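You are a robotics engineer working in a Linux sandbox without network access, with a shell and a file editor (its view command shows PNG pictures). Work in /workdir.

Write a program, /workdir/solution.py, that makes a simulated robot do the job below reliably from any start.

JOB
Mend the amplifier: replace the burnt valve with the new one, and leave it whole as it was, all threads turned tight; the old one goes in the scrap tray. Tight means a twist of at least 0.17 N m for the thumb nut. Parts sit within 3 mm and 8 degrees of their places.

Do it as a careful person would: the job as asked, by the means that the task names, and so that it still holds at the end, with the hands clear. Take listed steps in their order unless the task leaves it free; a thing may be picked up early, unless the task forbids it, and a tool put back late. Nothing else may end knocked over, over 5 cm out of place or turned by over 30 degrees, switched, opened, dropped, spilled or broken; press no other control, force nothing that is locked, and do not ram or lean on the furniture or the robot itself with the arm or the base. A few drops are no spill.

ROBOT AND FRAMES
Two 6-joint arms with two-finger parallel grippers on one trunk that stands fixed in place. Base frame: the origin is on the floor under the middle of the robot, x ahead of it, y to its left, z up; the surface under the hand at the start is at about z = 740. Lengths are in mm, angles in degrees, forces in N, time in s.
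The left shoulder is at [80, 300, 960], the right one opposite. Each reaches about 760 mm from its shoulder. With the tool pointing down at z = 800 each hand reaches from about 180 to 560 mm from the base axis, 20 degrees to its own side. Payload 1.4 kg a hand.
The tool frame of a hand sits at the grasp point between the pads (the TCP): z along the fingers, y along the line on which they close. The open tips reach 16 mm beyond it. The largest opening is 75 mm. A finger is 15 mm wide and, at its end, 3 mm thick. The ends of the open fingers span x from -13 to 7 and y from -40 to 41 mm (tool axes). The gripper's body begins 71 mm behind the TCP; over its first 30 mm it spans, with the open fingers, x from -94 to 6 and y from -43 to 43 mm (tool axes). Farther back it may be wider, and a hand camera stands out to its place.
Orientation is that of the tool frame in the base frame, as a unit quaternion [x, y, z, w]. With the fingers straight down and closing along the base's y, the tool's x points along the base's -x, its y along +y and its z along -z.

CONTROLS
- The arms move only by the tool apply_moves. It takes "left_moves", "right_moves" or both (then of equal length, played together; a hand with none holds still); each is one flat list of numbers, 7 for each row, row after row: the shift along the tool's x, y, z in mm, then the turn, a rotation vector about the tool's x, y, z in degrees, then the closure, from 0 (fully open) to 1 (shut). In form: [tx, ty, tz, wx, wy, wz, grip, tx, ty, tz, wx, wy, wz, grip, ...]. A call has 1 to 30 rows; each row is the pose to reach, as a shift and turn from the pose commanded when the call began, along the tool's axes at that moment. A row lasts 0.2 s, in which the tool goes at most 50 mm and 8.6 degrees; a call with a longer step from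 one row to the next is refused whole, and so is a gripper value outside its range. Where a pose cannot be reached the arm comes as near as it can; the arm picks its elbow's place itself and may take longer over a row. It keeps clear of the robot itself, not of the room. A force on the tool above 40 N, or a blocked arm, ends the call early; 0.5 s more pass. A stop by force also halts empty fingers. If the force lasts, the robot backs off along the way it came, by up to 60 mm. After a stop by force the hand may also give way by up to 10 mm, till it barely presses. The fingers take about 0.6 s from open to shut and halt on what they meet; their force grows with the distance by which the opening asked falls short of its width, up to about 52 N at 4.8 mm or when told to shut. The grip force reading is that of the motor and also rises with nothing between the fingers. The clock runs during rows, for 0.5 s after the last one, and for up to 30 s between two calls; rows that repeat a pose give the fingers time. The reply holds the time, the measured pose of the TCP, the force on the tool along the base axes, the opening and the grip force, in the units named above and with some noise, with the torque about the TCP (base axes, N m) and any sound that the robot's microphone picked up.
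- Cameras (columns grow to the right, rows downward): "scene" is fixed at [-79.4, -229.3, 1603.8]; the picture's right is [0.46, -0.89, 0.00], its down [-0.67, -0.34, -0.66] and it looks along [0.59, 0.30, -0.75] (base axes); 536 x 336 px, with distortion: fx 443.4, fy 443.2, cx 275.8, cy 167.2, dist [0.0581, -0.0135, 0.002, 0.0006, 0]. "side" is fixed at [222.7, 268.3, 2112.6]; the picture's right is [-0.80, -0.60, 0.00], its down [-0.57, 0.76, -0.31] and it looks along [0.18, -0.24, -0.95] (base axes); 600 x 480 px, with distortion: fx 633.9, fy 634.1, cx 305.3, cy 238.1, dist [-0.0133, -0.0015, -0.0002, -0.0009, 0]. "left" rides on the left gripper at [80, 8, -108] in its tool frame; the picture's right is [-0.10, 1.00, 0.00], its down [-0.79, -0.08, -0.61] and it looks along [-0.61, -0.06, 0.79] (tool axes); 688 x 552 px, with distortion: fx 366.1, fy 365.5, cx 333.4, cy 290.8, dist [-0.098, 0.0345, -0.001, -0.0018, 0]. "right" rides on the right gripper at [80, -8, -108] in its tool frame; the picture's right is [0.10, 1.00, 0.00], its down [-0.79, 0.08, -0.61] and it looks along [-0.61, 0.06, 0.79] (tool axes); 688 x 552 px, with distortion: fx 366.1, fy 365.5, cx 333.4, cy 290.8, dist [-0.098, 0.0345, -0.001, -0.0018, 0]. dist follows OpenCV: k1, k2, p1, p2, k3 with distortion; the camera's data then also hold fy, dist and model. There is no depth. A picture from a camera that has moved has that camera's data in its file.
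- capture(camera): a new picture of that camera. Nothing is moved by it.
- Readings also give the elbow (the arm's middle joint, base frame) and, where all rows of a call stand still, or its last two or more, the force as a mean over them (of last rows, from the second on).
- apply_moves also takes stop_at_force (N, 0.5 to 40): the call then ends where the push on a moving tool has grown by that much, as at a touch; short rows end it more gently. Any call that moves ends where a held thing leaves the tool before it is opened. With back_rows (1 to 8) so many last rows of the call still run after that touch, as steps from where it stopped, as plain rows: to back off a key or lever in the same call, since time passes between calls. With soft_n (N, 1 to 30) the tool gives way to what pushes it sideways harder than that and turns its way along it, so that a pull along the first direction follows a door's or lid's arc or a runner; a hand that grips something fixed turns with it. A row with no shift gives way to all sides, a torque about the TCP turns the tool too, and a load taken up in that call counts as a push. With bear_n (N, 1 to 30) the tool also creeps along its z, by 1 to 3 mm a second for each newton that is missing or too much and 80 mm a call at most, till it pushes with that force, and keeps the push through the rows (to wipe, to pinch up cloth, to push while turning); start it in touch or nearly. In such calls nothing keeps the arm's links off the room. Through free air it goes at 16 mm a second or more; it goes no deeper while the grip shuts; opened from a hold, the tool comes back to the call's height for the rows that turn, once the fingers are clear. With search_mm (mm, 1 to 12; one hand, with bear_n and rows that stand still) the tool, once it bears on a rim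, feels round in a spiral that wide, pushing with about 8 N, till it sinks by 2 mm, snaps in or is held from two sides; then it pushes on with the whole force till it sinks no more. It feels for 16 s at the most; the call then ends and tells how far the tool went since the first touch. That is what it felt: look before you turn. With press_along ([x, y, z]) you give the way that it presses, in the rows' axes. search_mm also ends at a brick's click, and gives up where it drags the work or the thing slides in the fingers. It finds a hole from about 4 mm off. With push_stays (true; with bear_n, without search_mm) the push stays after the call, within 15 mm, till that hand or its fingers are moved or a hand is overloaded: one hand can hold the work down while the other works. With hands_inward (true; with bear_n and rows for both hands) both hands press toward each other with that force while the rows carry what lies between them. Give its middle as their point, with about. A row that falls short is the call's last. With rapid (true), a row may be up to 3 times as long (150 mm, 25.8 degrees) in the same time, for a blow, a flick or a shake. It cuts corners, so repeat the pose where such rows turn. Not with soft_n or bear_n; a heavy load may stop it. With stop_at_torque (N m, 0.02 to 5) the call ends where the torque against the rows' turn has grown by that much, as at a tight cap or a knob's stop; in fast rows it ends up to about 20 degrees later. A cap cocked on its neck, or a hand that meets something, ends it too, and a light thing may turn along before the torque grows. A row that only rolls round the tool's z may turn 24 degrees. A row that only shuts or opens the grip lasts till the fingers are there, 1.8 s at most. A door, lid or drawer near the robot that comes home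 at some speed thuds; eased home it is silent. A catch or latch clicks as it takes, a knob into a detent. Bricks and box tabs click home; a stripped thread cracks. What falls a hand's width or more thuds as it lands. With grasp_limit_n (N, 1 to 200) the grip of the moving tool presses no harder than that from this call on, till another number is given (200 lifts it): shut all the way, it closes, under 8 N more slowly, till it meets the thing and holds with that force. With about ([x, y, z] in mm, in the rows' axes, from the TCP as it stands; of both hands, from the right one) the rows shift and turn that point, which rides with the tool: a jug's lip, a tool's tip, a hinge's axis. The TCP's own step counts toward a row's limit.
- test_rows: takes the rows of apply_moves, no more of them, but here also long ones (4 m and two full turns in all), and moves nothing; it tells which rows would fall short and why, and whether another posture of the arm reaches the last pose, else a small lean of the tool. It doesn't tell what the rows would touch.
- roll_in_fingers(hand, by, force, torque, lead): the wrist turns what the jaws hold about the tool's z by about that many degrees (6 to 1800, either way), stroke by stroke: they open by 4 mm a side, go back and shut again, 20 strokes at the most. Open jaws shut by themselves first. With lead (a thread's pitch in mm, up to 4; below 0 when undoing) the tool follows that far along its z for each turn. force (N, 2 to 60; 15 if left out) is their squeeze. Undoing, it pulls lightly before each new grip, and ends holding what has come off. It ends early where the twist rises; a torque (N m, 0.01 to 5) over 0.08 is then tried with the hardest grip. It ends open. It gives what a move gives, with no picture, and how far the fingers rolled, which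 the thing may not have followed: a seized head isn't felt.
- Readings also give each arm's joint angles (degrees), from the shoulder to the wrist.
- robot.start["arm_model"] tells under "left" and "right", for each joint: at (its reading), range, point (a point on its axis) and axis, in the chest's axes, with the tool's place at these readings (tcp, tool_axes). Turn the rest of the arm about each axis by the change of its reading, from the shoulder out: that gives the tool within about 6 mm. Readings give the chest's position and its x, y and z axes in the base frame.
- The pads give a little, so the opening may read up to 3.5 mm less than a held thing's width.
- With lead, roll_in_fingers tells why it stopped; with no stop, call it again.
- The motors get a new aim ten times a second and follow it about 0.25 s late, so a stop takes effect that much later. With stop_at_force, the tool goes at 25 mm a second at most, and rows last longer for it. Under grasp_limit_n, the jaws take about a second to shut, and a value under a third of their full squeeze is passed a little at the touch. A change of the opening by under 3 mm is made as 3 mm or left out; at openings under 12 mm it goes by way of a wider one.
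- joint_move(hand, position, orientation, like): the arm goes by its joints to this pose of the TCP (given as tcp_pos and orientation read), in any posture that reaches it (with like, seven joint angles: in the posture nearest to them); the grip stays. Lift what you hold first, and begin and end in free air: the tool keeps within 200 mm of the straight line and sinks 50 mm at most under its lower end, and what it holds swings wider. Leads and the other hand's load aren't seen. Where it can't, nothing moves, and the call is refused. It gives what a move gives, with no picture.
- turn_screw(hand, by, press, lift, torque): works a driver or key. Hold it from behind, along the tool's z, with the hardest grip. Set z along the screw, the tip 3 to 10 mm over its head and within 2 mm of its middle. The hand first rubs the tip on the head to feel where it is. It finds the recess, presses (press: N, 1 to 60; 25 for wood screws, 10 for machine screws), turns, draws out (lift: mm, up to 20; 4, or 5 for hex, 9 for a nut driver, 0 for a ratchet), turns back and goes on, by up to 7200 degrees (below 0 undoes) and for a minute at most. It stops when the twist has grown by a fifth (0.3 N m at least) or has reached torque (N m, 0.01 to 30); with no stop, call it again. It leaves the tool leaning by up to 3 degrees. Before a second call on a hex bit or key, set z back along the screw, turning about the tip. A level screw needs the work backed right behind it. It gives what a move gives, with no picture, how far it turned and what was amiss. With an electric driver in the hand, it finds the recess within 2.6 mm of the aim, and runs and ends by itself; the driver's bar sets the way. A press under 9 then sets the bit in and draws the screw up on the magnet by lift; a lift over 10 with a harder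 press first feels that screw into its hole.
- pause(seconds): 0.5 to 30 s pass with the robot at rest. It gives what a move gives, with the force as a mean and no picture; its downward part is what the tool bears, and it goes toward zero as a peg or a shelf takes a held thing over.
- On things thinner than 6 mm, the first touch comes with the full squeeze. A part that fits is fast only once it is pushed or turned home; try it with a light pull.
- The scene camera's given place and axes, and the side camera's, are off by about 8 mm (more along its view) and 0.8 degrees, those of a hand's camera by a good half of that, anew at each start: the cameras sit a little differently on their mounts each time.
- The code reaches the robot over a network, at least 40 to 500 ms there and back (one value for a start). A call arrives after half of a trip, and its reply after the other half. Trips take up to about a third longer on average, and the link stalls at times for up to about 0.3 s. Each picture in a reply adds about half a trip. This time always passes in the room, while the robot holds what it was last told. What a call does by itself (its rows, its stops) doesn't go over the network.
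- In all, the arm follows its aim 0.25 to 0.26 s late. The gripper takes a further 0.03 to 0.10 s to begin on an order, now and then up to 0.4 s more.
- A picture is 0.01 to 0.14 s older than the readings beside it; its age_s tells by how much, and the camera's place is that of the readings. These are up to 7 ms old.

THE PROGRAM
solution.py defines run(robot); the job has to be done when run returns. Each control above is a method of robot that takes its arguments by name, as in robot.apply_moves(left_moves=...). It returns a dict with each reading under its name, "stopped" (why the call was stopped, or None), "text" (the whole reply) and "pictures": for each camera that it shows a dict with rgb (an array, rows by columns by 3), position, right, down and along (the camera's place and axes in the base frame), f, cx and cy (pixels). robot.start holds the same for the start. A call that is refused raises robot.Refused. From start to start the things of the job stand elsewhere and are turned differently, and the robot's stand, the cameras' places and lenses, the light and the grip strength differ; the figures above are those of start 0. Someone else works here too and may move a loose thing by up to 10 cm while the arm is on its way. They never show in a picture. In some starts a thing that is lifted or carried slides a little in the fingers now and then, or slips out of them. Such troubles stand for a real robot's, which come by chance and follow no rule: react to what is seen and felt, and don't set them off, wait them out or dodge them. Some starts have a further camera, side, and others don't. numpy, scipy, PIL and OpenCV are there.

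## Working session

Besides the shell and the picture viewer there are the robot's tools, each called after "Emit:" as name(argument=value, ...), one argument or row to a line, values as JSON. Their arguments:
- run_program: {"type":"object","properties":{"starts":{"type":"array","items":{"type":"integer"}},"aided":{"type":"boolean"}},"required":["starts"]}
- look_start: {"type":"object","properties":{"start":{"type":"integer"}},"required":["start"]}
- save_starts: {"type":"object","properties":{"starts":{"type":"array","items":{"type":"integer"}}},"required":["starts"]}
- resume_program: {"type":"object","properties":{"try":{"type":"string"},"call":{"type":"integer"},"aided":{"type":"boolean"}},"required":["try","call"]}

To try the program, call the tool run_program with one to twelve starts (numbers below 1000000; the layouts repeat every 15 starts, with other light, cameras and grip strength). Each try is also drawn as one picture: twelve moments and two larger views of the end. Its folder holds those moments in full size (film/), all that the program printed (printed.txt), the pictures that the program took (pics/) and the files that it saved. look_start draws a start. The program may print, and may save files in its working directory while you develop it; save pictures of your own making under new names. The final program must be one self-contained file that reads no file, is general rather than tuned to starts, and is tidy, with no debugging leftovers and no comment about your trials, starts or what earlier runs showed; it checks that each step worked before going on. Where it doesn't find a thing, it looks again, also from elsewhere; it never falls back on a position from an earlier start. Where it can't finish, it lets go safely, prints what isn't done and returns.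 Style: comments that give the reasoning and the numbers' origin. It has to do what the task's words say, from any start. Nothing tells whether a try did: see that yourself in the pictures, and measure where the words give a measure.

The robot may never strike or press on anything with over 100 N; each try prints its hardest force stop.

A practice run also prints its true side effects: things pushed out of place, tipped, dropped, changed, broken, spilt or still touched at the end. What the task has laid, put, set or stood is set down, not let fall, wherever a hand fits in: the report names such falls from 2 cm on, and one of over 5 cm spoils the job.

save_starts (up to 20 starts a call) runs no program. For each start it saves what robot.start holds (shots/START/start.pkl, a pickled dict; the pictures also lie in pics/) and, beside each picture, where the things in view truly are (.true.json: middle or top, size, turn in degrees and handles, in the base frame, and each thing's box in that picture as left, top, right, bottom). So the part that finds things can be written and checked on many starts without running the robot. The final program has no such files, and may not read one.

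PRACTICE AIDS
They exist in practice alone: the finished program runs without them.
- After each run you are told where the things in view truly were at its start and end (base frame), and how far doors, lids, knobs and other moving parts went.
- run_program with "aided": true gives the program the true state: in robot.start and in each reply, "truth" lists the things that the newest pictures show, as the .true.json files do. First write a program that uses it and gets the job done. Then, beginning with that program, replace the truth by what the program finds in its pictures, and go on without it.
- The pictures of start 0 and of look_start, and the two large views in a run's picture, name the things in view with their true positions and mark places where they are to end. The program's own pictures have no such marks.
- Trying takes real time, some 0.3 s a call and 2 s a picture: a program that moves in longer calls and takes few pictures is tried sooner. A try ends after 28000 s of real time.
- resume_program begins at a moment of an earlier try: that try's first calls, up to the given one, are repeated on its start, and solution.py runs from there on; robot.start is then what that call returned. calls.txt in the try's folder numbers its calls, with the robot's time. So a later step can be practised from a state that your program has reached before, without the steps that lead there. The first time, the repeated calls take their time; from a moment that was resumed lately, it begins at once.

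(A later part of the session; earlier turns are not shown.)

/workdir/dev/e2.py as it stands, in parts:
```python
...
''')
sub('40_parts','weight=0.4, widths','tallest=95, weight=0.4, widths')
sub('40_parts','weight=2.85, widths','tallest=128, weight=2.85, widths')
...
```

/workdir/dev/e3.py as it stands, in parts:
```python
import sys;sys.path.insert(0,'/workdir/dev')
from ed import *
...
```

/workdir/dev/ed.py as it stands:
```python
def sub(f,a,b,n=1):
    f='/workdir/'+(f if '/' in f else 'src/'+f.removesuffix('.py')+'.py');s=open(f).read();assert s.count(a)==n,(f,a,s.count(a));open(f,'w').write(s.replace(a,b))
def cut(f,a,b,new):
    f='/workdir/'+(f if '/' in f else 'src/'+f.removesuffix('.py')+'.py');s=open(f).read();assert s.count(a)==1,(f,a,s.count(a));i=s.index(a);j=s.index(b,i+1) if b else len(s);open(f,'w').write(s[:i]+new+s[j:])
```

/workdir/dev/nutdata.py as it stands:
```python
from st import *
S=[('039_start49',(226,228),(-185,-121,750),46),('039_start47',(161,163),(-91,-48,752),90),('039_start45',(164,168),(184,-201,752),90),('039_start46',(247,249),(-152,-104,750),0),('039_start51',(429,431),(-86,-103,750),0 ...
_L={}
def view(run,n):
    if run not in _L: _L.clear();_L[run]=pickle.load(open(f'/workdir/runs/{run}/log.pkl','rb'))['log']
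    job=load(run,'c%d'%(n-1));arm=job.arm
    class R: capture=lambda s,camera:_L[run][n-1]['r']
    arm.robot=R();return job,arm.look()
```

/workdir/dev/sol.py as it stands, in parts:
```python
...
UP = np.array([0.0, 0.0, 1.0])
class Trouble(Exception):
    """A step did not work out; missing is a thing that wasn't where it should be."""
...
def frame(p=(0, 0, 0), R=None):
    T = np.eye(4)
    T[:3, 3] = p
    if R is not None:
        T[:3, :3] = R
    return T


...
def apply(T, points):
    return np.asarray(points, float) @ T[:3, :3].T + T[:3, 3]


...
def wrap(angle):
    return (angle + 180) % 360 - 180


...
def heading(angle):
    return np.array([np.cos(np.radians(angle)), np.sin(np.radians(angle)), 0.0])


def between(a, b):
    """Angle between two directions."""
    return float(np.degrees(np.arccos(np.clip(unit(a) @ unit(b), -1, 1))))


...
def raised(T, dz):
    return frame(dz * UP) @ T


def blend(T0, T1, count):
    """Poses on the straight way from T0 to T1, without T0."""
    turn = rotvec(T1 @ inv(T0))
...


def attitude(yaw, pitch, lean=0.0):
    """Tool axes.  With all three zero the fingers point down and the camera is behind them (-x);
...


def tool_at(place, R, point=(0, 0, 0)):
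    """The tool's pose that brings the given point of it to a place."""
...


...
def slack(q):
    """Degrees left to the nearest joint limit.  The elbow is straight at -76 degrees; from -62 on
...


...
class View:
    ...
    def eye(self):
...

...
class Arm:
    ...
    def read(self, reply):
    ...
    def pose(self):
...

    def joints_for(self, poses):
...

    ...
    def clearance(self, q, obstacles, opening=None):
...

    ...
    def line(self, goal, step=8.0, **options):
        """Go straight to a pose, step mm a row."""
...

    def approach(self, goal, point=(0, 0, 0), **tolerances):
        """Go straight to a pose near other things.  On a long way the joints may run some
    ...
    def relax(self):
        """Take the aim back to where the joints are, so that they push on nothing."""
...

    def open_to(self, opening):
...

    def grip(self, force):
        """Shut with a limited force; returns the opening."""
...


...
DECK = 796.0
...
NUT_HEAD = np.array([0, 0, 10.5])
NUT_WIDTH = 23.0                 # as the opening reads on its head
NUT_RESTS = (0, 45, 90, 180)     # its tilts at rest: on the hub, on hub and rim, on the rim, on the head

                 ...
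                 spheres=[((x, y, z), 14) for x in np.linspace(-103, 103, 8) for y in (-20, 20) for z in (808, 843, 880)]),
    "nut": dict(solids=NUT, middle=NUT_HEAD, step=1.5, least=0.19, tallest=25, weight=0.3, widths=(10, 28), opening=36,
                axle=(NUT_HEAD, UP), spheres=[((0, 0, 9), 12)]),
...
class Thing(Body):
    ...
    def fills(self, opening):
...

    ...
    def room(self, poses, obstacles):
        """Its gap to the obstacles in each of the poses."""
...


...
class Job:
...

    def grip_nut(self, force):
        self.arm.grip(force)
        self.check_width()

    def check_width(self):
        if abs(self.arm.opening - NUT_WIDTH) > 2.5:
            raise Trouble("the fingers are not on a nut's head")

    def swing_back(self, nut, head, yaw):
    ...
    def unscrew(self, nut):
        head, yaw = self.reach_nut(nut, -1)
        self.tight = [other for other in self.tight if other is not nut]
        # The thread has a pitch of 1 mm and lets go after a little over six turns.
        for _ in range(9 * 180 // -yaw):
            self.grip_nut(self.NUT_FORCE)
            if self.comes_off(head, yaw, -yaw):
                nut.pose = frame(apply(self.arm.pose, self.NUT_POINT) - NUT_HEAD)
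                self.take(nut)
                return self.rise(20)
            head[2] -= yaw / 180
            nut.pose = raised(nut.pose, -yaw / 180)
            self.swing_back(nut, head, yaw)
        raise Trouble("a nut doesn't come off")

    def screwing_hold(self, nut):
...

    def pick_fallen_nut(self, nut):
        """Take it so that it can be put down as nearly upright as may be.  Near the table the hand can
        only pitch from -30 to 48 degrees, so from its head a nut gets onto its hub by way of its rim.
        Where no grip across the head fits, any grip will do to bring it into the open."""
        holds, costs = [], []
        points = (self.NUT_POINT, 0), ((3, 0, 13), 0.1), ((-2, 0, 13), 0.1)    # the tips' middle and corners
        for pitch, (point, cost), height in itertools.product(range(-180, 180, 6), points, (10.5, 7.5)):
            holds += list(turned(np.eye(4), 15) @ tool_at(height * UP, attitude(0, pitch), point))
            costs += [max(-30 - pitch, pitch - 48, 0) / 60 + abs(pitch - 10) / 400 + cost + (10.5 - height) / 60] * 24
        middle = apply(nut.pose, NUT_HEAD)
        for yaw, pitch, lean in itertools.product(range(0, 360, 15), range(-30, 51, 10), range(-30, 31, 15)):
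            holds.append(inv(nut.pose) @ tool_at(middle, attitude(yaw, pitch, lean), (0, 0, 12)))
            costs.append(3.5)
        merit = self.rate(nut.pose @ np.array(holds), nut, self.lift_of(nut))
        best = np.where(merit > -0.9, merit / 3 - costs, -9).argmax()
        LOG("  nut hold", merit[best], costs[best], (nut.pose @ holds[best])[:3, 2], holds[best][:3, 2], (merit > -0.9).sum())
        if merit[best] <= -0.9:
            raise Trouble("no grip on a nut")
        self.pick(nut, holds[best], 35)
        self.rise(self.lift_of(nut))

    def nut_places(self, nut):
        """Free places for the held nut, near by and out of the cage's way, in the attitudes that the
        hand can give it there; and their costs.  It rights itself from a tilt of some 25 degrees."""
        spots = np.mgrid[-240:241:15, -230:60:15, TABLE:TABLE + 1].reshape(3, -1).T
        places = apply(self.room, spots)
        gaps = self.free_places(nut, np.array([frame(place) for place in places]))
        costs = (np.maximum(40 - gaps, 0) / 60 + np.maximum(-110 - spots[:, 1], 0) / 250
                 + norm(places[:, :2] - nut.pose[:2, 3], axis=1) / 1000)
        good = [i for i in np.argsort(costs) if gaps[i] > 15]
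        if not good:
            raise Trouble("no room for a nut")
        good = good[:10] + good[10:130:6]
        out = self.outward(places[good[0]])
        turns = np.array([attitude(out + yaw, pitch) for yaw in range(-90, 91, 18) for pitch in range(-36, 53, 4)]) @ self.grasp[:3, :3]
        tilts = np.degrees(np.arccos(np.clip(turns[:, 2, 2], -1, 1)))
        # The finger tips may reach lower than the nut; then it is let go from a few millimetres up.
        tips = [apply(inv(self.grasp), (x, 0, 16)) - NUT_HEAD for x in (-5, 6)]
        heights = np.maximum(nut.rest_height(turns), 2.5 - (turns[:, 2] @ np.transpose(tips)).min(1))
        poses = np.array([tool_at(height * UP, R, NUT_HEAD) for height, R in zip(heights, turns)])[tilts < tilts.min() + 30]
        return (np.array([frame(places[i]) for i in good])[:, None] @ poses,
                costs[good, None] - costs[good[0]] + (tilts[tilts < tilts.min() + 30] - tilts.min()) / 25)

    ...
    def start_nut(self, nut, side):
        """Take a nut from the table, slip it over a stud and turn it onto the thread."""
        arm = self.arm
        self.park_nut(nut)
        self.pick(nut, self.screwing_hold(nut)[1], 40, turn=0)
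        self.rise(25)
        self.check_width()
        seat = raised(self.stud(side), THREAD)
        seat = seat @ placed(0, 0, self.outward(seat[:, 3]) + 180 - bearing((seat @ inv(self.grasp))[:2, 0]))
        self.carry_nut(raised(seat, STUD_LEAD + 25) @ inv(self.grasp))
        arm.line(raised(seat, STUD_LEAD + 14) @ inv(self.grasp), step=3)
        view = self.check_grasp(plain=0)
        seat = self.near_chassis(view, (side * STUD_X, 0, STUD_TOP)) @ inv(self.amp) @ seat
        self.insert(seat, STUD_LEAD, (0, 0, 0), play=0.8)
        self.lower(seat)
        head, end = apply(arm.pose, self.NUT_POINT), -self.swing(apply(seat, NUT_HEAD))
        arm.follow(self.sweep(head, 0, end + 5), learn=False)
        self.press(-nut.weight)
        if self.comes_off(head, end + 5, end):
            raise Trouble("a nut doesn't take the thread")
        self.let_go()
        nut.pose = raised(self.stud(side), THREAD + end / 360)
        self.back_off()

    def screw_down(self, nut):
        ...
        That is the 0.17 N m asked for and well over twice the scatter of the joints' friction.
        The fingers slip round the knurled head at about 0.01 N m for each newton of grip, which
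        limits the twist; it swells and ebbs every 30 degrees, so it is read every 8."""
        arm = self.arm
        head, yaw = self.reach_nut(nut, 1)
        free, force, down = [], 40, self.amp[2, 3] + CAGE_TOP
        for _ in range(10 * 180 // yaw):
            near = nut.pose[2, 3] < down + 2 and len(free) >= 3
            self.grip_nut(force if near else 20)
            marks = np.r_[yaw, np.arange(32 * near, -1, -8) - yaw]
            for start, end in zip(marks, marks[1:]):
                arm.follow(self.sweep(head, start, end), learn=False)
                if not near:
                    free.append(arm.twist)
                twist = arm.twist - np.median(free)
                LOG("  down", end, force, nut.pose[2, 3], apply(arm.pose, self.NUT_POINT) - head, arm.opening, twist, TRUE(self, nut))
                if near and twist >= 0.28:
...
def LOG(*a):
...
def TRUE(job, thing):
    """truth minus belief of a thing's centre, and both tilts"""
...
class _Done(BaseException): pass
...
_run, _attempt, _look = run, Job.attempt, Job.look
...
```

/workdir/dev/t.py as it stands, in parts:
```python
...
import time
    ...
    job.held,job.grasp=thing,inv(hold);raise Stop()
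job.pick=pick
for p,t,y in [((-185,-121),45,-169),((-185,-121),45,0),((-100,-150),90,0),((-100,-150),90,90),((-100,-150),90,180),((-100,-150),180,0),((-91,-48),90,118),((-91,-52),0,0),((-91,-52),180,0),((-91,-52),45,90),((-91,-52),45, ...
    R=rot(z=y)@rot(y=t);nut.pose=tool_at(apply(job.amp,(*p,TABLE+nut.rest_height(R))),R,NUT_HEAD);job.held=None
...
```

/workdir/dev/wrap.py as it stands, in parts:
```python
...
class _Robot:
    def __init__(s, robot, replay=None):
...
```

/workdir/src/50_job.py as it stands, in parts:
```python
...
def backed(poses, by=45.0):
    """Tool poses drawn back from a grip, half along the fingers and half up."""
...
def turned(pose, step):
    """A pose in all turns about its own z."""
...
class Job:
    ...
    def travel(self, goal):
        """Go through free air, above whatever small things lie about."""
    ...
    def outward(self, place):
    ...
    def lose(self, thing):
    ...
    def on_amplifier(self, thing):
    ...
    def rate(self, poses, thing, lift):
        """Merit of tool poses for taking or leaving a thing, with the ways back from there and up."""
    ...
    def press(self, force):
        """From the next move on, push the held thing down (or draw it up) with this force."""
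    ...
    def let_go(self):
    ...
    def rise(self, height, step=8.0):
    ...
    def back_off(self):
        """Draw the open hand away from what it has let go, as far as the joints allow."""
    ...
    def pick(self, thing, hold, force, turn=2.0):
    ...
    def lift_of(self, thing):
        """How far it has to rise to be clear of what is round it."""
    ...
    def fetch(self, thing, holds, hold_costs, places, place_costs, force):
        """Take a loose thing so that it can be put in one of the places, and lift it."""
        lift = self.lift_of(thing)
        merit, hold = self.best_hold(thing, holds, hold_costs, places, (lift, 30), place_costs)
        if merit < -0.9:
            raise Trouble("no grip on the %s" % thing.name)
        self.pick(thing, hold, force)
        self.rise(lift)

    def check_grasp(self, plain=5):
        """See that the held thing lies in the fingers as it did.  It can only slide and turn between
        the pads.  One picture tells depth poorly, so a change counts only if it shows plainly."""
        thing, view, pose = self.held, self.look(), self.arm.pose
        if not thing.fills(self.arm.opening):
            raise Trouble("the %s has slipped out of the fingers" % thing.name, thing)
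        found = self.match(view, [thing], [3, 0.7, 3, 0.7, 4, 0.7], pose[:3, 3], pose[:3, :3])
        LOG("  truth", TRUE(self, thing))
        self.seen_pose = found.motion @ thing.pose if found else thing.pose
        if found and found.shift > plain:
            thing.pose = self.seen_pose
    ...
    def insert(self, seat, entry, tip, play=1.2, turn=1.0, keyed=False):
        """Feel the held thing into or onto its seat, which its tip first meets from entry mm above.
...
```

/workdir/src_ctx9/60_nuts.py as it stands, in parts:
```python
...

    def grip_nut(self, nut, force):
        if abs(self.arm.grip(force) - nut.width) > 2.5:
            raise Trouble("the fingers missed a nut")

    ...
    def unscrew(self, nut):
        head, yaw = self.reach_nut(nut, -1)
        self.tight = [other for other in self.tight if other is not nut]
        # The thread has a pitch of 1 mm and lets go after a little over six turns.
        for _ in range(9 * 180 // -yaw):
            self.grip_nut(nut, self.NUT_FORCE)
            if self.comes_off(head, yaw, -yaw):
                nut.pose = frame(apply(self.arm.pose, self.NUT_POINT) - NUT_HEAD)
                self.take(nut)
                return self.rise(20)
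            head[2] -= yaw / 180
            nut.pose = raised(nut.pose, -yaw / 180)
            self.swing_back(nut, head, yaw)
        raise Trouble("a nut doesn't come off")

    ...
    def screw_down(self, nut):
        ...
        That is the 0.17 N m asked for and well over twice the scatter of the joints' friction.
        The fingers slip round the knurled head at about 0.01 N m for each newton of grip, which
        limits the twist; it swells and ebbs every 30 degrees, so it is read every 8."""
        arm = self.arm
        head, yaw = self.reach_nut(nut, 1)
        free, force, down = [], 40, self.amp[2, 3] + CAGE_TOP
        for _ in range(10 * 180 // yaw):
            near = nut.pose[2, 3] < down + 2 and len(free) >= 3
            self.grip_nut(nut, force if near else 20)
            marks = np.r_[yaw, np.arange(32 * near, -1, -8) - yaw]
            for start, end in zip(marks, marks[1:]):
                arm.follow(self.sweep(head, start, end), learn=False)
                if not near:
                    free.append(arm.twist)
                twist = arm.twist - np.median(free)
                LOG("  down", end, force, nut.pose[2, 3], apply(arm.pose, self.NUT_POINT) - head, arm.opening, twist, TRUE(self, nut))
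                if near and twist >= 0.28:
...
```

```bash
cd /workdir; cat > dev/e4.py <<'E'
import sys;sys.path.insert(0,'/workdir/dev')
from ed import *
cut('60_nuts','    def pick_fallen_nut(','    def nut_places(','''    def pick_fallen_nut(self, nut):
        """Take it so that it can be put down as nearly upright as may be.  Near the table the hand can
        only pitch from -30 to 48 degrees, so from its head a nut gets onto its hub by way of its rim."""
        points = (self.NUT_POINT, 0), ((3, 0, 13), 0.1), ((-2, 0, 13), 0.1)    # the tips' middle and corners
        grips = list(itertools.product(range(-180, 180, 6), points, (10.5, 7.5)))
        holds = turned(np.eye(4), 15) @ [[tool_at(height * UP, attitude(0, pitch), point)] for pitch, (point, _), height in grips]
        costs = [[max(-30 - pitch, pitch - 48, 0) / 60 + abs(pitch - 10) / 400 + cost - height / 60] for pitch, (_, cost), height in grips]
        merit = self.rate(nut.pose @ holds, nut, self.lift_of(nut))
        score = np.where(merit > (-0.9 if self.on_amplifier(nut) else 0), merit / 3 - costs, -9)
        best = np.unravel_index(score.argmax(), score.shape)
        LOG("  nut hold", merit[best], costs[best[0]], (nut.pose @ holds[best])[:3, 2], holds[best][:3, 2], (merit > -0.9).sum())
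        if score[best] == -9:
            return self.drag(nut)
        self.pick(nut, holds[best], 35)
        self.rise(self.lift_of(nut))

''')
sub('60_nuts','''        self.rise(25)
        self.check_width()
''','''        self.rise(25)
''')
sub('60_nuts','''        self.arm.grip(force)
        self.check_width()

    def check_width(self):
        if abs(self.arm.opening - NUT_WIDTH) > 2.5:
            raise Trouble("the fingers are not on a nut's head")
''','''        if not nut.fills(self.arm.grip(force)):
            raise Trouble("the fingers missed a nut")
''')
sub('60_nuts','def grip_nut(self, force)','def grip_nut(self, nut, force)')
sub('60_nuts','self.grip_nut(self.NUT_FORCE)','self.grip_nut(nut, self.NUT_FORCE)')
sub('60_nuts','self.grip_nut(force if','self.grip_nut(nut, force if')
sub('40_parts','widths=(10, 28)','widths=(20, 26)')
sub('40_parts','NUT_WIDTH = 23.0                 # as the opening reads on its head\n','')
sub('50_job','''        if merit < -0.9:
            raise Trouble("no grip on the %s" % thing.name)
        self.pick(thing, hold, force)
        self.rise(lift)
''','''        if merit < -0.9:
            self.drag(thing)
            raise Trouble("the %s had to be drawn into the open" % thing.name)
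        self.pick(thing, hold, force)
        self.rise(lift)

    def drag(self, thing):
        """Draw a thing that can't be gripped away from what it lies against, with the shut finger tips on its top."""
        arm, obstacles = self.arm, self.obstacles(thing)
        edges = apply(thing.pose, thing.edge_points)
        top = edges[edges[:, 2] > edges[:, 2].max() - 2.5].mean(0)
        ways = np.array([frame(45 * heading(angle)) for angle in range(0, 360, 15)])
        inward = -norm(apply(inv(self.room), top + ways[:, :3, 3])[:, :2] - (-60, -130), axis=1)
        way = ways[(sum(np.minimum(thing.room(blend(np.eye(4), way, 3) @ thing.pose, obstacles), 40) for way in ways[:, None][i]).sum() for i in range(1))]
''')
E
echo
```

```text
(no output)
```

```bash
cd /workdir; python3 - <<'E'
s=open('dev/e4.py').read()
i=s.index('        ways = np.array([frame(45')
s=s[:i]+'''
        def gain(way):
            """It is to have room, and else to come toward the middle of the free table."""
            rooms = thing.room(np.array([frame(share * way) for share in (0.3, 1)]) @ thing.pose, obstacles)
            return np.minimum(rooms, 40).sum() - 0.1 * norm(apply(inv(self.room), top + way)[:2] - (-60, -130))

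        way = frame(max((45 * heading(angle) for angle in range(0, 360, 15)), key=gain))
        turns = [attitude(*tilt) for tilt in itertools.product(range(0, 360, 15), range(-20, 51, 10), range(-50, 51, 10))]
        starts = np.array([tool_at(top, R, (0.5, 0, 16) - (5.5, 3, 0) * np.tanh(5 * R[2])) for R in turns])    # lowest corner
        merit = arm.merit(np.array([starts, way @ starts, backed(starts)]), obstacles, 0).min(0) - starts[:, 2, 2] / 2
        start = starts[merit.argmax()]
        LOG("  drag", merit.max(), apply(inv(self.amp), top), way[:3, 3], start[:3, 2])
        if merit.max() < -0.4 or top[2] > DECK:
            raise Trouble("no grip on the %s" % thing.name)
        arm.open_to(0)
        self.travel(backed(start))
        arm.approach(raised(start, 3), level=1.0, height=1.5, turn=2, tries=4)
        arm.effort = -3 * UP, 16 * UP
        for goal in (start, way @ start):
            arm.line(raised(goal, -2), step=3, learn=False)
        arm.effort = NO_EFFORT
        self.back_off()
        thing.pose = way @ thing.pose
        self.lose(thing)
\'\'\')
sub('30_arm','FULL_OPENING = 75.0\\n','FULL_OPENING = 75.0\\nNO_EFFORT = np.zeros(3), np.zeros(3)\\n')
sub('30_arm','self.effort = np.zeros(3), np.zeros(3)       # force','self.effort = NO_EFFORT                      # force')
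sub('80_steps',\'\'\'            self.press(0)
            self.held, arm.load, missing\'\'\',\'\'\'            self.held, arm.load, missing\'\'\')
sub('80_steps',\'\'\'        if not self.held:
            arm.relax()\'\'\',\'\'\'        if not self.held:
            arm.effort = NO_EFFORT
            arm.relax()\'\'\')
sub('50_job',\'\'\'        self.press(0)
        self.arm.relax()\'\'\',\'\'\'        self.arm.effort = NO_EFFORT
        self.arm.relax()\'\'\')
sub('40_parts','np.vstack([part[1] for part in self.fixed_edges])','self.edge_points')
sub('40_parts',\'\'\'        super().__init__(self.solids, pose, self.step)
\'\'\',\'\'\'        super().__init__(self.solids, pose, self.step)
        self.edge_points = np.vstack([np.empty((0, 3))] + [points for _, points, _ in self.fixed_edges])
\'\'\')
sub('dev/wrap.py','("robot", "fixed_edges")','("robot", "fixed_edges", "edge_points")')
'''
open('dev/e4.py','w').write(s)
E
python3 dev/e4.py; python3 build.py; python3 dev/lint.py; cd dev; sed -i 's/^job.pick=pick/job.pick=pick\ndef ot(x): raise Trouble("dragged")\narm.open_to=ot/; s/,((143,20),0,0)\]/,((143,20),0,0),((-60,114),0,0),((184,-201),90,96),((-300,-285),90,0)]/' t.py; python3 t.py
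```

```text
unused globals set()
attr? __dict__ 935
attr? append 1633
unused attrs {'residuals'}
unused local not_wood {'light'}
long lines [912, 914, 918, 1002, 1004, 1208, 1716, 1876, 2255, 2278, 2385, 2554]
== (-185, -121) 45 -169
  nut hold 0.7018129851461329 [-0.13499999999999998] [ 0.62  0.12 -0.78] [ 0.1  -0.   -0.99] 192
   put 0.78 [-210. -110.  751.] tilt 2 0.3 1.5
== (-185, -121) 45 0
  nut hold 0.6603935868664056 [0.15000000000000002] [ 0.26  0.   -0.97] [ 0.87  0.   -0.5 ] 153
   put 0.29 [-210. -110.  752.] tilt 16 0.2 0.9
== (-100, -150) 90 0
  nut hold 0.6565625421232675 [0.8400000000000001] [ 0.1   0.   -0.99] [0.99 0.   0.1 ] 111
   put 0.32 [-105. -110.  752.] tilt 52 0.2 0.8
== (-100, -150) 90 90
  nut hold 0.7714084649711315 [0.13500000000000006] [-0.   -0.59 -0.81] [ 0.81  0.   -0.59] 341
   put 0.34 [ -90. -110.  751.] tilt 10 0.3 1.0
== (-100, -150) 90 180
  nut hold 0.619630169348494 [0.5] [ 0.5   0.   -0.87] [ 0.87 -0.   -0.5 ] 115
   put 0.62 [-105. -110.  752.] tilt 28 0.1 0.5
== (-100, -150) 180 0
  nut hold 0.48317728803104554 [2.025] [ 0.   -0.5  -0.87] [-0.   -0.5   0.87] 525
   put 0.47 [-105. -110.  752.] tilt 106 0.4 0.8
== (-91, -48) 90 118
  nut hold -9.0 [2.8000000000000003] [-0.47  0.88  0.  ] [-0.  0.  1.] 0
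  drag 0.9377596194841213 [-90.2  -47.58 762.96] [-43.47 -11.65   0.  ] [ 0.75 -0.17 -0.63]
dragged
== (-91, -52) 0 0
  nut hold -9.0 [2.8000000000000003] [-0.  0.  1.] [-0.  0.  1.] 4
  drag 1.2766104677675567 [-91.   -52.   753.72] [-43.47 -11.65   0.  ] [ 0.64 -0.   -0.77]
dragged
== (-91, -52) 180 0
  nut hold -59.25674526272914 [2.8000000000000003] [ 0.  0. -1.] [-0.  0.  1.] 1
  drag 1.2766738688027137 [-91.  -52.  753.8] [-43.47 -11.65   0.  ] [ 0.64 -0.   -0.77]
dragged
== (-91, -52) 45 90
  nut hold -9.0 [2.8000000000000003] [0.   0.71 0.71] [-0.  0.  1.] 0
  drag 1.2798796793649383 [-85.74 -52.04 761.81] [-43.47 -11.65   0.  ] [ 0.64 -0.   -0.77]
dragged
== (-91, -52) 45 0
  nut hold -9.0 [2.8000000000000003] [0.71 0.   0.71] [-0.  0.  1.] 6
  drag 1.3713891265946239 [-91.04 -57.26 761.81] [-43.47 -11.65   0.  ] [ 0.52 -0.04 -0.85]
dragged
== (-91, -52) 90 45
  nut hold -9.0 [2.8000000000000003] [0.71 0.71 0.  ] [-0.  0.  1.] 0
  drag 1.2833822566846371 [-90.37 -52.64 762.96] [-43.47 -11.65   0.  ] [ 0.64 -0.   -0.77]
dragged
== (-60, -52) 90 0
  nut hold 0.21521822615934116 [1.7950000000000002] [ 0.74  0.   -0.67] [0.67 0.   0.74] 12
   put 0.57 [-60. -95. 752.] tilt 94 0.1 1.0
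== (35, -52) 0 0
  nut hold -9.0 [2.8000000000000003] [-0.  0.  1.] [-0.  0.  1.] 0
  drag 1.024257528761509 [ 35.   -52.   753.72] [-45.   0.   0.] [ 0.69 -0.01 -0.72]
dragged
== (-143, 20) 0 0
  nut hold -9.0 [2.8000000000000003] [-0.  0.  1.] [-0.  0.  1.] 0
  drag 0.08075282981948045 [-143.     20.    753.72] [45.  0.  0.] [ 0.14 -0.45 -0.88]
dragged
== (-143, 20) 90 90
  nut hold -9.0 [2.8000000000000003] [0. 1. 0.] [-0.  0.  1.] 0
  drag -8.20174509174131 [-142.1    19.99  762.96] [-45.   0.   0.] [ 0.44 -0.27 -0.85]
no grip on the nut
== (143, 20) 90 90
  nut hold -9.0 [2.8000000000000003] [0. 1. 0.] [-0.  0.  1.] 0
  drag 1.3172802389171812 [143.9   19.99 762.96] [-11.65 -43.47   0.  ] [ 0.4   0.34 -0.85]
dragged
== (143, 20) 0 0
  nut hold -9.0 [2.8000000000000003] [-0.  0.  1.] [-0.  0.  1.] 0
  drag 1.2952363413104404 [143.    20.   753.72] [-11.65 -43.47   0.  ] [ 0.57  0.32 -0.75]
dragged
== (-60, 114) 0 0
  nut hold -9.0 [2.8000000000000003] [-0.  0.  1.] [-0.  0.  1.] 0
  drag -32.66414104427161 [-60.   114.   753.72] [ 38.97 -22.5    0.  ] [ 0.35  0.35 -0.87]
no grip on the nut
== (184, -201) 90 96
  nut hold 0.6645774918760364 [0.25500000000000006] [ 0.08 -0.74 -0.67] [ 0.67 -0.   -0.74] 266
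   put 0.64 [ 105. -110.  751.] tilt 10 0.2 0.6
== (-300, -285) 90 0
  nut hold 0.4830974034150384 [0.03500000000000003] [-0.59  0.   -0.81] [ 0.81  0.   -0.59] 193
   put 0.25 [-240. -110.  751.] tilt 10 0.2 0.8
```

```bash
cd /workdir; cat build.py; grep -h "^\[.*STEP 5" runs/038_start{13,14,19,22,26,27}/log.txt runs/039_start{46,48,49,51}/log.txt
```

```text
"""build.py [RUN K [LAST]] -> dev solution.py (restoring RUN's state before step K; RUN '-' = none); build.py final ; build.py off RUN K -> offline replay in /workdir/off"""
import sys,glob,ast,os,shutil,pickle
src=''.join(open(f).read() for f in sorted(glob.glob('/workdir/src/*.py')))
a=sys.argv[1:]
def dev(rep,k,last=99): return src+(open('/workdir/dev/exp.py').read() if os.environ.get('EXP') else '')+open('/workdir/dev/wrap.py').read().replace('REPLAY',repr(rep)).replace('UPTO',repr(k)).replace('LAST',str(last))
if a[:1]==['final']:
    lines=src.split('\n');drop=set()
    for n in ast.walk(ast.parse(src)):
        if isinstance(n,ast.Expr) and isinstance(n.value,ast.Call) and getattr(n.value.func,'id','') in('LOG','SHOW'): drop|=set(range(n.lineno-1,n.end_lineno))
    out='\n'.join(l for i,l in enumerate(lines) if i not in drop);ast.parse(out);assert 'TRUTH' not in out and 'TRUE(' not in out
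    open('/workdir/solution.py','w').write(out)
elif a[:1]==['off']:
    shutil.rmtree('/workdir/off',ignore_errors=True);os.makedirs('/workdir/off');os.chdir('/workdir/off')
    open('off.py','w').write(dev(a[1],a[2] if a[2:] else 0));import runpy;runpy.run_path('off.py')['run'](None)
else:
    rep=a[0] if a and a[0]!='-' else None
    open('/workdir/solution.py','w').write(dev(rep,a[1] if a else 0,int(a[2]) if a[2:] else 99))
    for r,k in zip(rep.split(','),a[1].split(',')*20) if rep else []: print('resume',r,'call',pickle.load(open('/workdir/runs/%s/state_%s.pkl'%(r,k),'rb'))['n'])
os.environ.pop('EXP',0);open('/workdir/dev/sol.py','w').write(dev(None,0))
[216 491s] STEP 5 taking off a nut call 216 real 298.77
[141 385s] STEP 5 taking off a nut call 141 real 231.86
[176 449s] STEP 5 taking off a nut call 176 real 273.99
[184 426s] STEP 5 taking off a nut call 184 real 262.82
[161 375s] STEP 5 taking off a nut call 161 real 236.47
[431 863s] STEP 5 taking off a nut call 431 real 480.17
[161 398s] STEP 5 taking off a nut call 161 real 228.62
[246 513s] STEP 5 taking off a nut call 246 real 294.75
[159 376s] STEP 5 taking off a nut call 159 real 208.39
[135 343s] STEP 5 taking off a nut call 135 real 200.42
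```

```bash
cd /workdir; sed -i "s#open('/workdir/dev/exp.py').read() if os.environ.get('EXP')#open('/workdir/dev/exp%s.py'%os.environ['EXP']).read() if os.environ.get('EXP')#" build.py; mv dev/exp.py dev/exp1.py; cat > dev/exp2.py <<'E'


# ======== experiment: let a nut fall again and again
import os as _os
def _hook(job, k):
    if k != 5: return
    rng = np.random.default_rng(int(_os.path.basename(_os.getcwd()).split("start")[-1]) + 1000)
    nut, arm = job.nuts[0], job.arm
    for i in range(7):
        if not _attempt(job, "parking", job.park_nut, nut): break
        LOG("EXP parked", TRUE(job, nut))
        def drop():
            job.pick(nut, job.screwing_hold(nut)[1], 40, turn=0); job.rise(25)
            for _ in range(200):
                p = apply(job.amp, (rng.uniform(-110, 110), rng.uniform(-110, -52), rng.uniform(790, 920)))
                goal = frame(p, attitude(job.outward(p) + rng.uniform(-40, 40), rng.uniform(-30, 70), rng.uniform(-20, 20)))
                q = arm.joints_for(goal)
                if slack(q) > 5 and arm.clearance(q, job.obstacles())[0] > 10: break
            job.travel(goal)
            job.let_go(); job.robot.pause(seconds=2); job.lose(nut)
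            LOG("EXP drops", apply(inv(job.amp), nut.pose[:3, 3]), between(nut.pose[:3, 2], UP))
        if not _attempt(job, "dropping", drop, tries=2): break
    else:
        _attempt(job, "parking", job.park_nut, nut); LOG("EXP parked", TRUE(job, nut))
    raise _Done()
E
EXP=2 python3 build.py 038_start13,038_start14,038_start19,039_start49 5
```

```text
resume 038_start13 call 216
resume 038_start14 call 141
resume 038_start19 call 176
resume 039_start49 call 159
```

Emit:
resume_program(
  try="038_start14",
  call=141,
  aided=true,
)

```text
start 14: the program ran to its end; ended at 683 s after 148 calls; force stops 0; side effects: none; picture: runs/040_start14/film.png
truly, at the start (base frame, mm): valve cage middle [425.0, -170.0, 860.0], turned -135.0 degrees; preamp valve middle [467.0, -128.0, 821.0], turned -135.0 degrees; new valve middle [403.0, -17.0, 755.0], turned 137.0 degrees; rectifier valve middle [383.0, -213.0, 826.0], turned -135.0 degrees; thumb nut middle [496.0, -99.0, 897.0], turned -135.0 degrees; thumb nut middle [354.0, -242.0, 897.0], turned -135.0 degrees; burnt valve middle [425.0, -170.0, 831.0], turned -135.0 degrees; amp scrap top [632.0, -56.0, 744.0], turned -161.0 degrees; amplifier chassis middle [448.0, -193.0, 822.0], turned -135.0 degrees; amplifier tone knob middle [352.0, -180.0, 775.0], turned to -135.0 degrees (shut -135.0, open 135.0); red bar magnet middle [319.0, -401.0, 752.0], turned -135.0 degrees; amplifier volume knob middle [386.0, -146.0, 775.0], turned to -135.0 degrees (shut -135.0, open 135.0); brass base plate middle [270.0, -352.0, 760.0], turned -135.0 degrees; blue bar magnet middle [349.0, -431.0, 752.0], turned -135.0 degrees; bass pickup cover middle [395.0, -482.0, 750.0], turned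 -135.0 degrees; cream bobbin middle [163.0, -441.0, 746.0], turned -135.0 degrees
truly, at the end (base frame, mm): valve cage middle [425.0, -170.0, 860.0], turned -135.0 degrees; preamp valve middle [467.0, -128.0, 821.0], turned -135.0 degrees; new valve middle [537.0, -27.0, 792.0], turned 155.0 degrees; rectifier valve middle [383.0, -213.0, 826.0], turned -135.0 degrees; thumb nut middle [496.0, -99.0, 897.0], turned -135.0 degrees; thumb nut middle [314.0, -104.0, 747.0], turned -56.0 degrees; burnt valve middle [425.0, -170.0, 831.0], turned -135.0 degrees; amp scrap top [632.0, -56.0, 744.0], turned -161.0 degrees; amplifier volume knob middle [386.0, -146.0, 775.0], turned to -135.0 degrees (shut -135.0, open 135.0); amplifier tone knob middle [352.0, -180.0, 775.0], turned to -135.0 degrees (shut -135.0, open 135.0); amplifier chassis middle [448.0, -193.0, 822.0], turned -135.0 degrees; brass base plate middle [270.0, -352.0, 760.0], turned -135.0 degrees; red bar magnet middle [319.0, -401.0, 752.0], turned -135.0 degrees; scrap tray middle [632.0, -56.0, 753.0], turned -161.0 degrees; blue bar magnet middle [349.0, -431.0, 752.0], turned -135.0 degrees; cream bobbin middle [163.0, -441.0, 746.0], turned -135.0 degrees
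truly, parts that move: amplifier tone knob turns from -135 (shut) to 135 (open) degrees: -135 at the start, -135 to -135 on the way, -135 at the end; amplifier volume knob turns from -135 (shut) to 135 (open) degrees: -135 at the start, -135 to -135 on the way, -135 at the end
parking: the arm stopped: out of reach
parking: the arm stopped: out of reach
parking: the arm stopped: out of reach
parking: the arm stopped: out of reach
parking: the arm stopped: out of reach
parking: the arm stopped: out of reach
```

Emit:
resume_program(
  try="039_start49",
  call=159,
  aided=true,
)

```text
start 49: the program ran to its end; ended at 1628 s after 639 calls; force stops 0; side effects: none; picture: runs/041_start49/film.png
truly, at the start (base frame, mm): valve cage middle [471.0, 230.0, 860.0], turned -90.0 degrees; preamp valve middle [471.0, 290.0, 821.0], turned -90.0 degrees; new valve middle [394.0, 358.0, 755.0], turned 175.0 degrees; rectifier valve middle [471.0, 170.0, 826.0], turned -90.0 degrees; thumb nut middle [471.0, 331.0, 897.0], turned -90.0 degrees; thumb nut middle [471.0, 129.0, 897.0], turned -90.0 degrees; burnt valve middle [471.0, 230.0, 831.0], turned -90.0 degrees; black bobbin middle [477.0, -264.0, 746.0], turned -90.0 degrees; cream bobbin middle [477.0, -146.0, 746.0], turned -90.0 degrees; brass base plate middle [490.0, -8.0, 760.0], turned -90.0 degrees; red bar magnet middle [559.0, -8.0, 752.0], turned -90.0 degrees; blue bar magnet middle [601.0, -8.0, 752.0], turned -90.0 degrees; bass pickup cover middle [670.0, -12.0, 750.0], turned -90.0 degrees; scrap tray middle [545.0, 430.0, 753.0], turned -93.0 degrees; amplifier volume knob middle [426.0, 220.0, 775.0], turned to -135.0 degrees (shut -135.0, open 135.0)
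truly, at the end (base frame, mm): valve cage middle [471.0, 230.0, 860.0], turned -90.0 degrees; preamp valve middle [471.0, 290.0, 821.0], turned -90.0 degrees; new valve middle [449.0, 410.0, 792.0], turned 132.0 degrees; rectifier valve middle [471.0, 170.0, 826.0], turned -90.0 degrees; thumb nut middle [471.0, 331.0, 897.0], turned -90.0 degrees; thumb nut middle [340.0, 370.0, 747.0], turned -33.0 degrees; burnt valve middle [471.0, 230.0, 831.0], turned -90.0 degrees; amplifier volume knob middle [426.0, 220.0, 775.0], turned to -135.0 degrees (shut -135.0, open 135.0); black bobbin middle [477.0, -264.0, 746.0], turned -90.0 degrees; scrap tray middle [545.0, 430.0, 753.0], turned -93.0 degrees; amplifier tone knob middle [426.0, 172.0, 775.0], turned to -135.0 degrees (shut -135.0, open 135.0); amplifier chassis middle [503.0, 230.0, 822.0], turned -90.0 degrees; cream bobbin middle [477.0, -146.0, 746.0], turned -90.0 degrees; brass base plate middle [490.0, -8.0, 760.0], turned -90.0 degrees; red bar magnet middle [559.0, -8.0, 752.0], turned -90.0 degrees; blue bar magnet middle [601.0, -8.0, 752.0], turned -90.0 degrees
truly, parts that move: amplifier volume knob turns from -135 (shut) to 135 (open) degrees: -135 at the start, -135 to -135 on the way, -135 at the end; amplifier tone knob turns from -135 (shut) to 135 (open) degrees: -135 at the start, -135 to -135 on the way, -135 at the end
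parking: a nut can't be stood up
```

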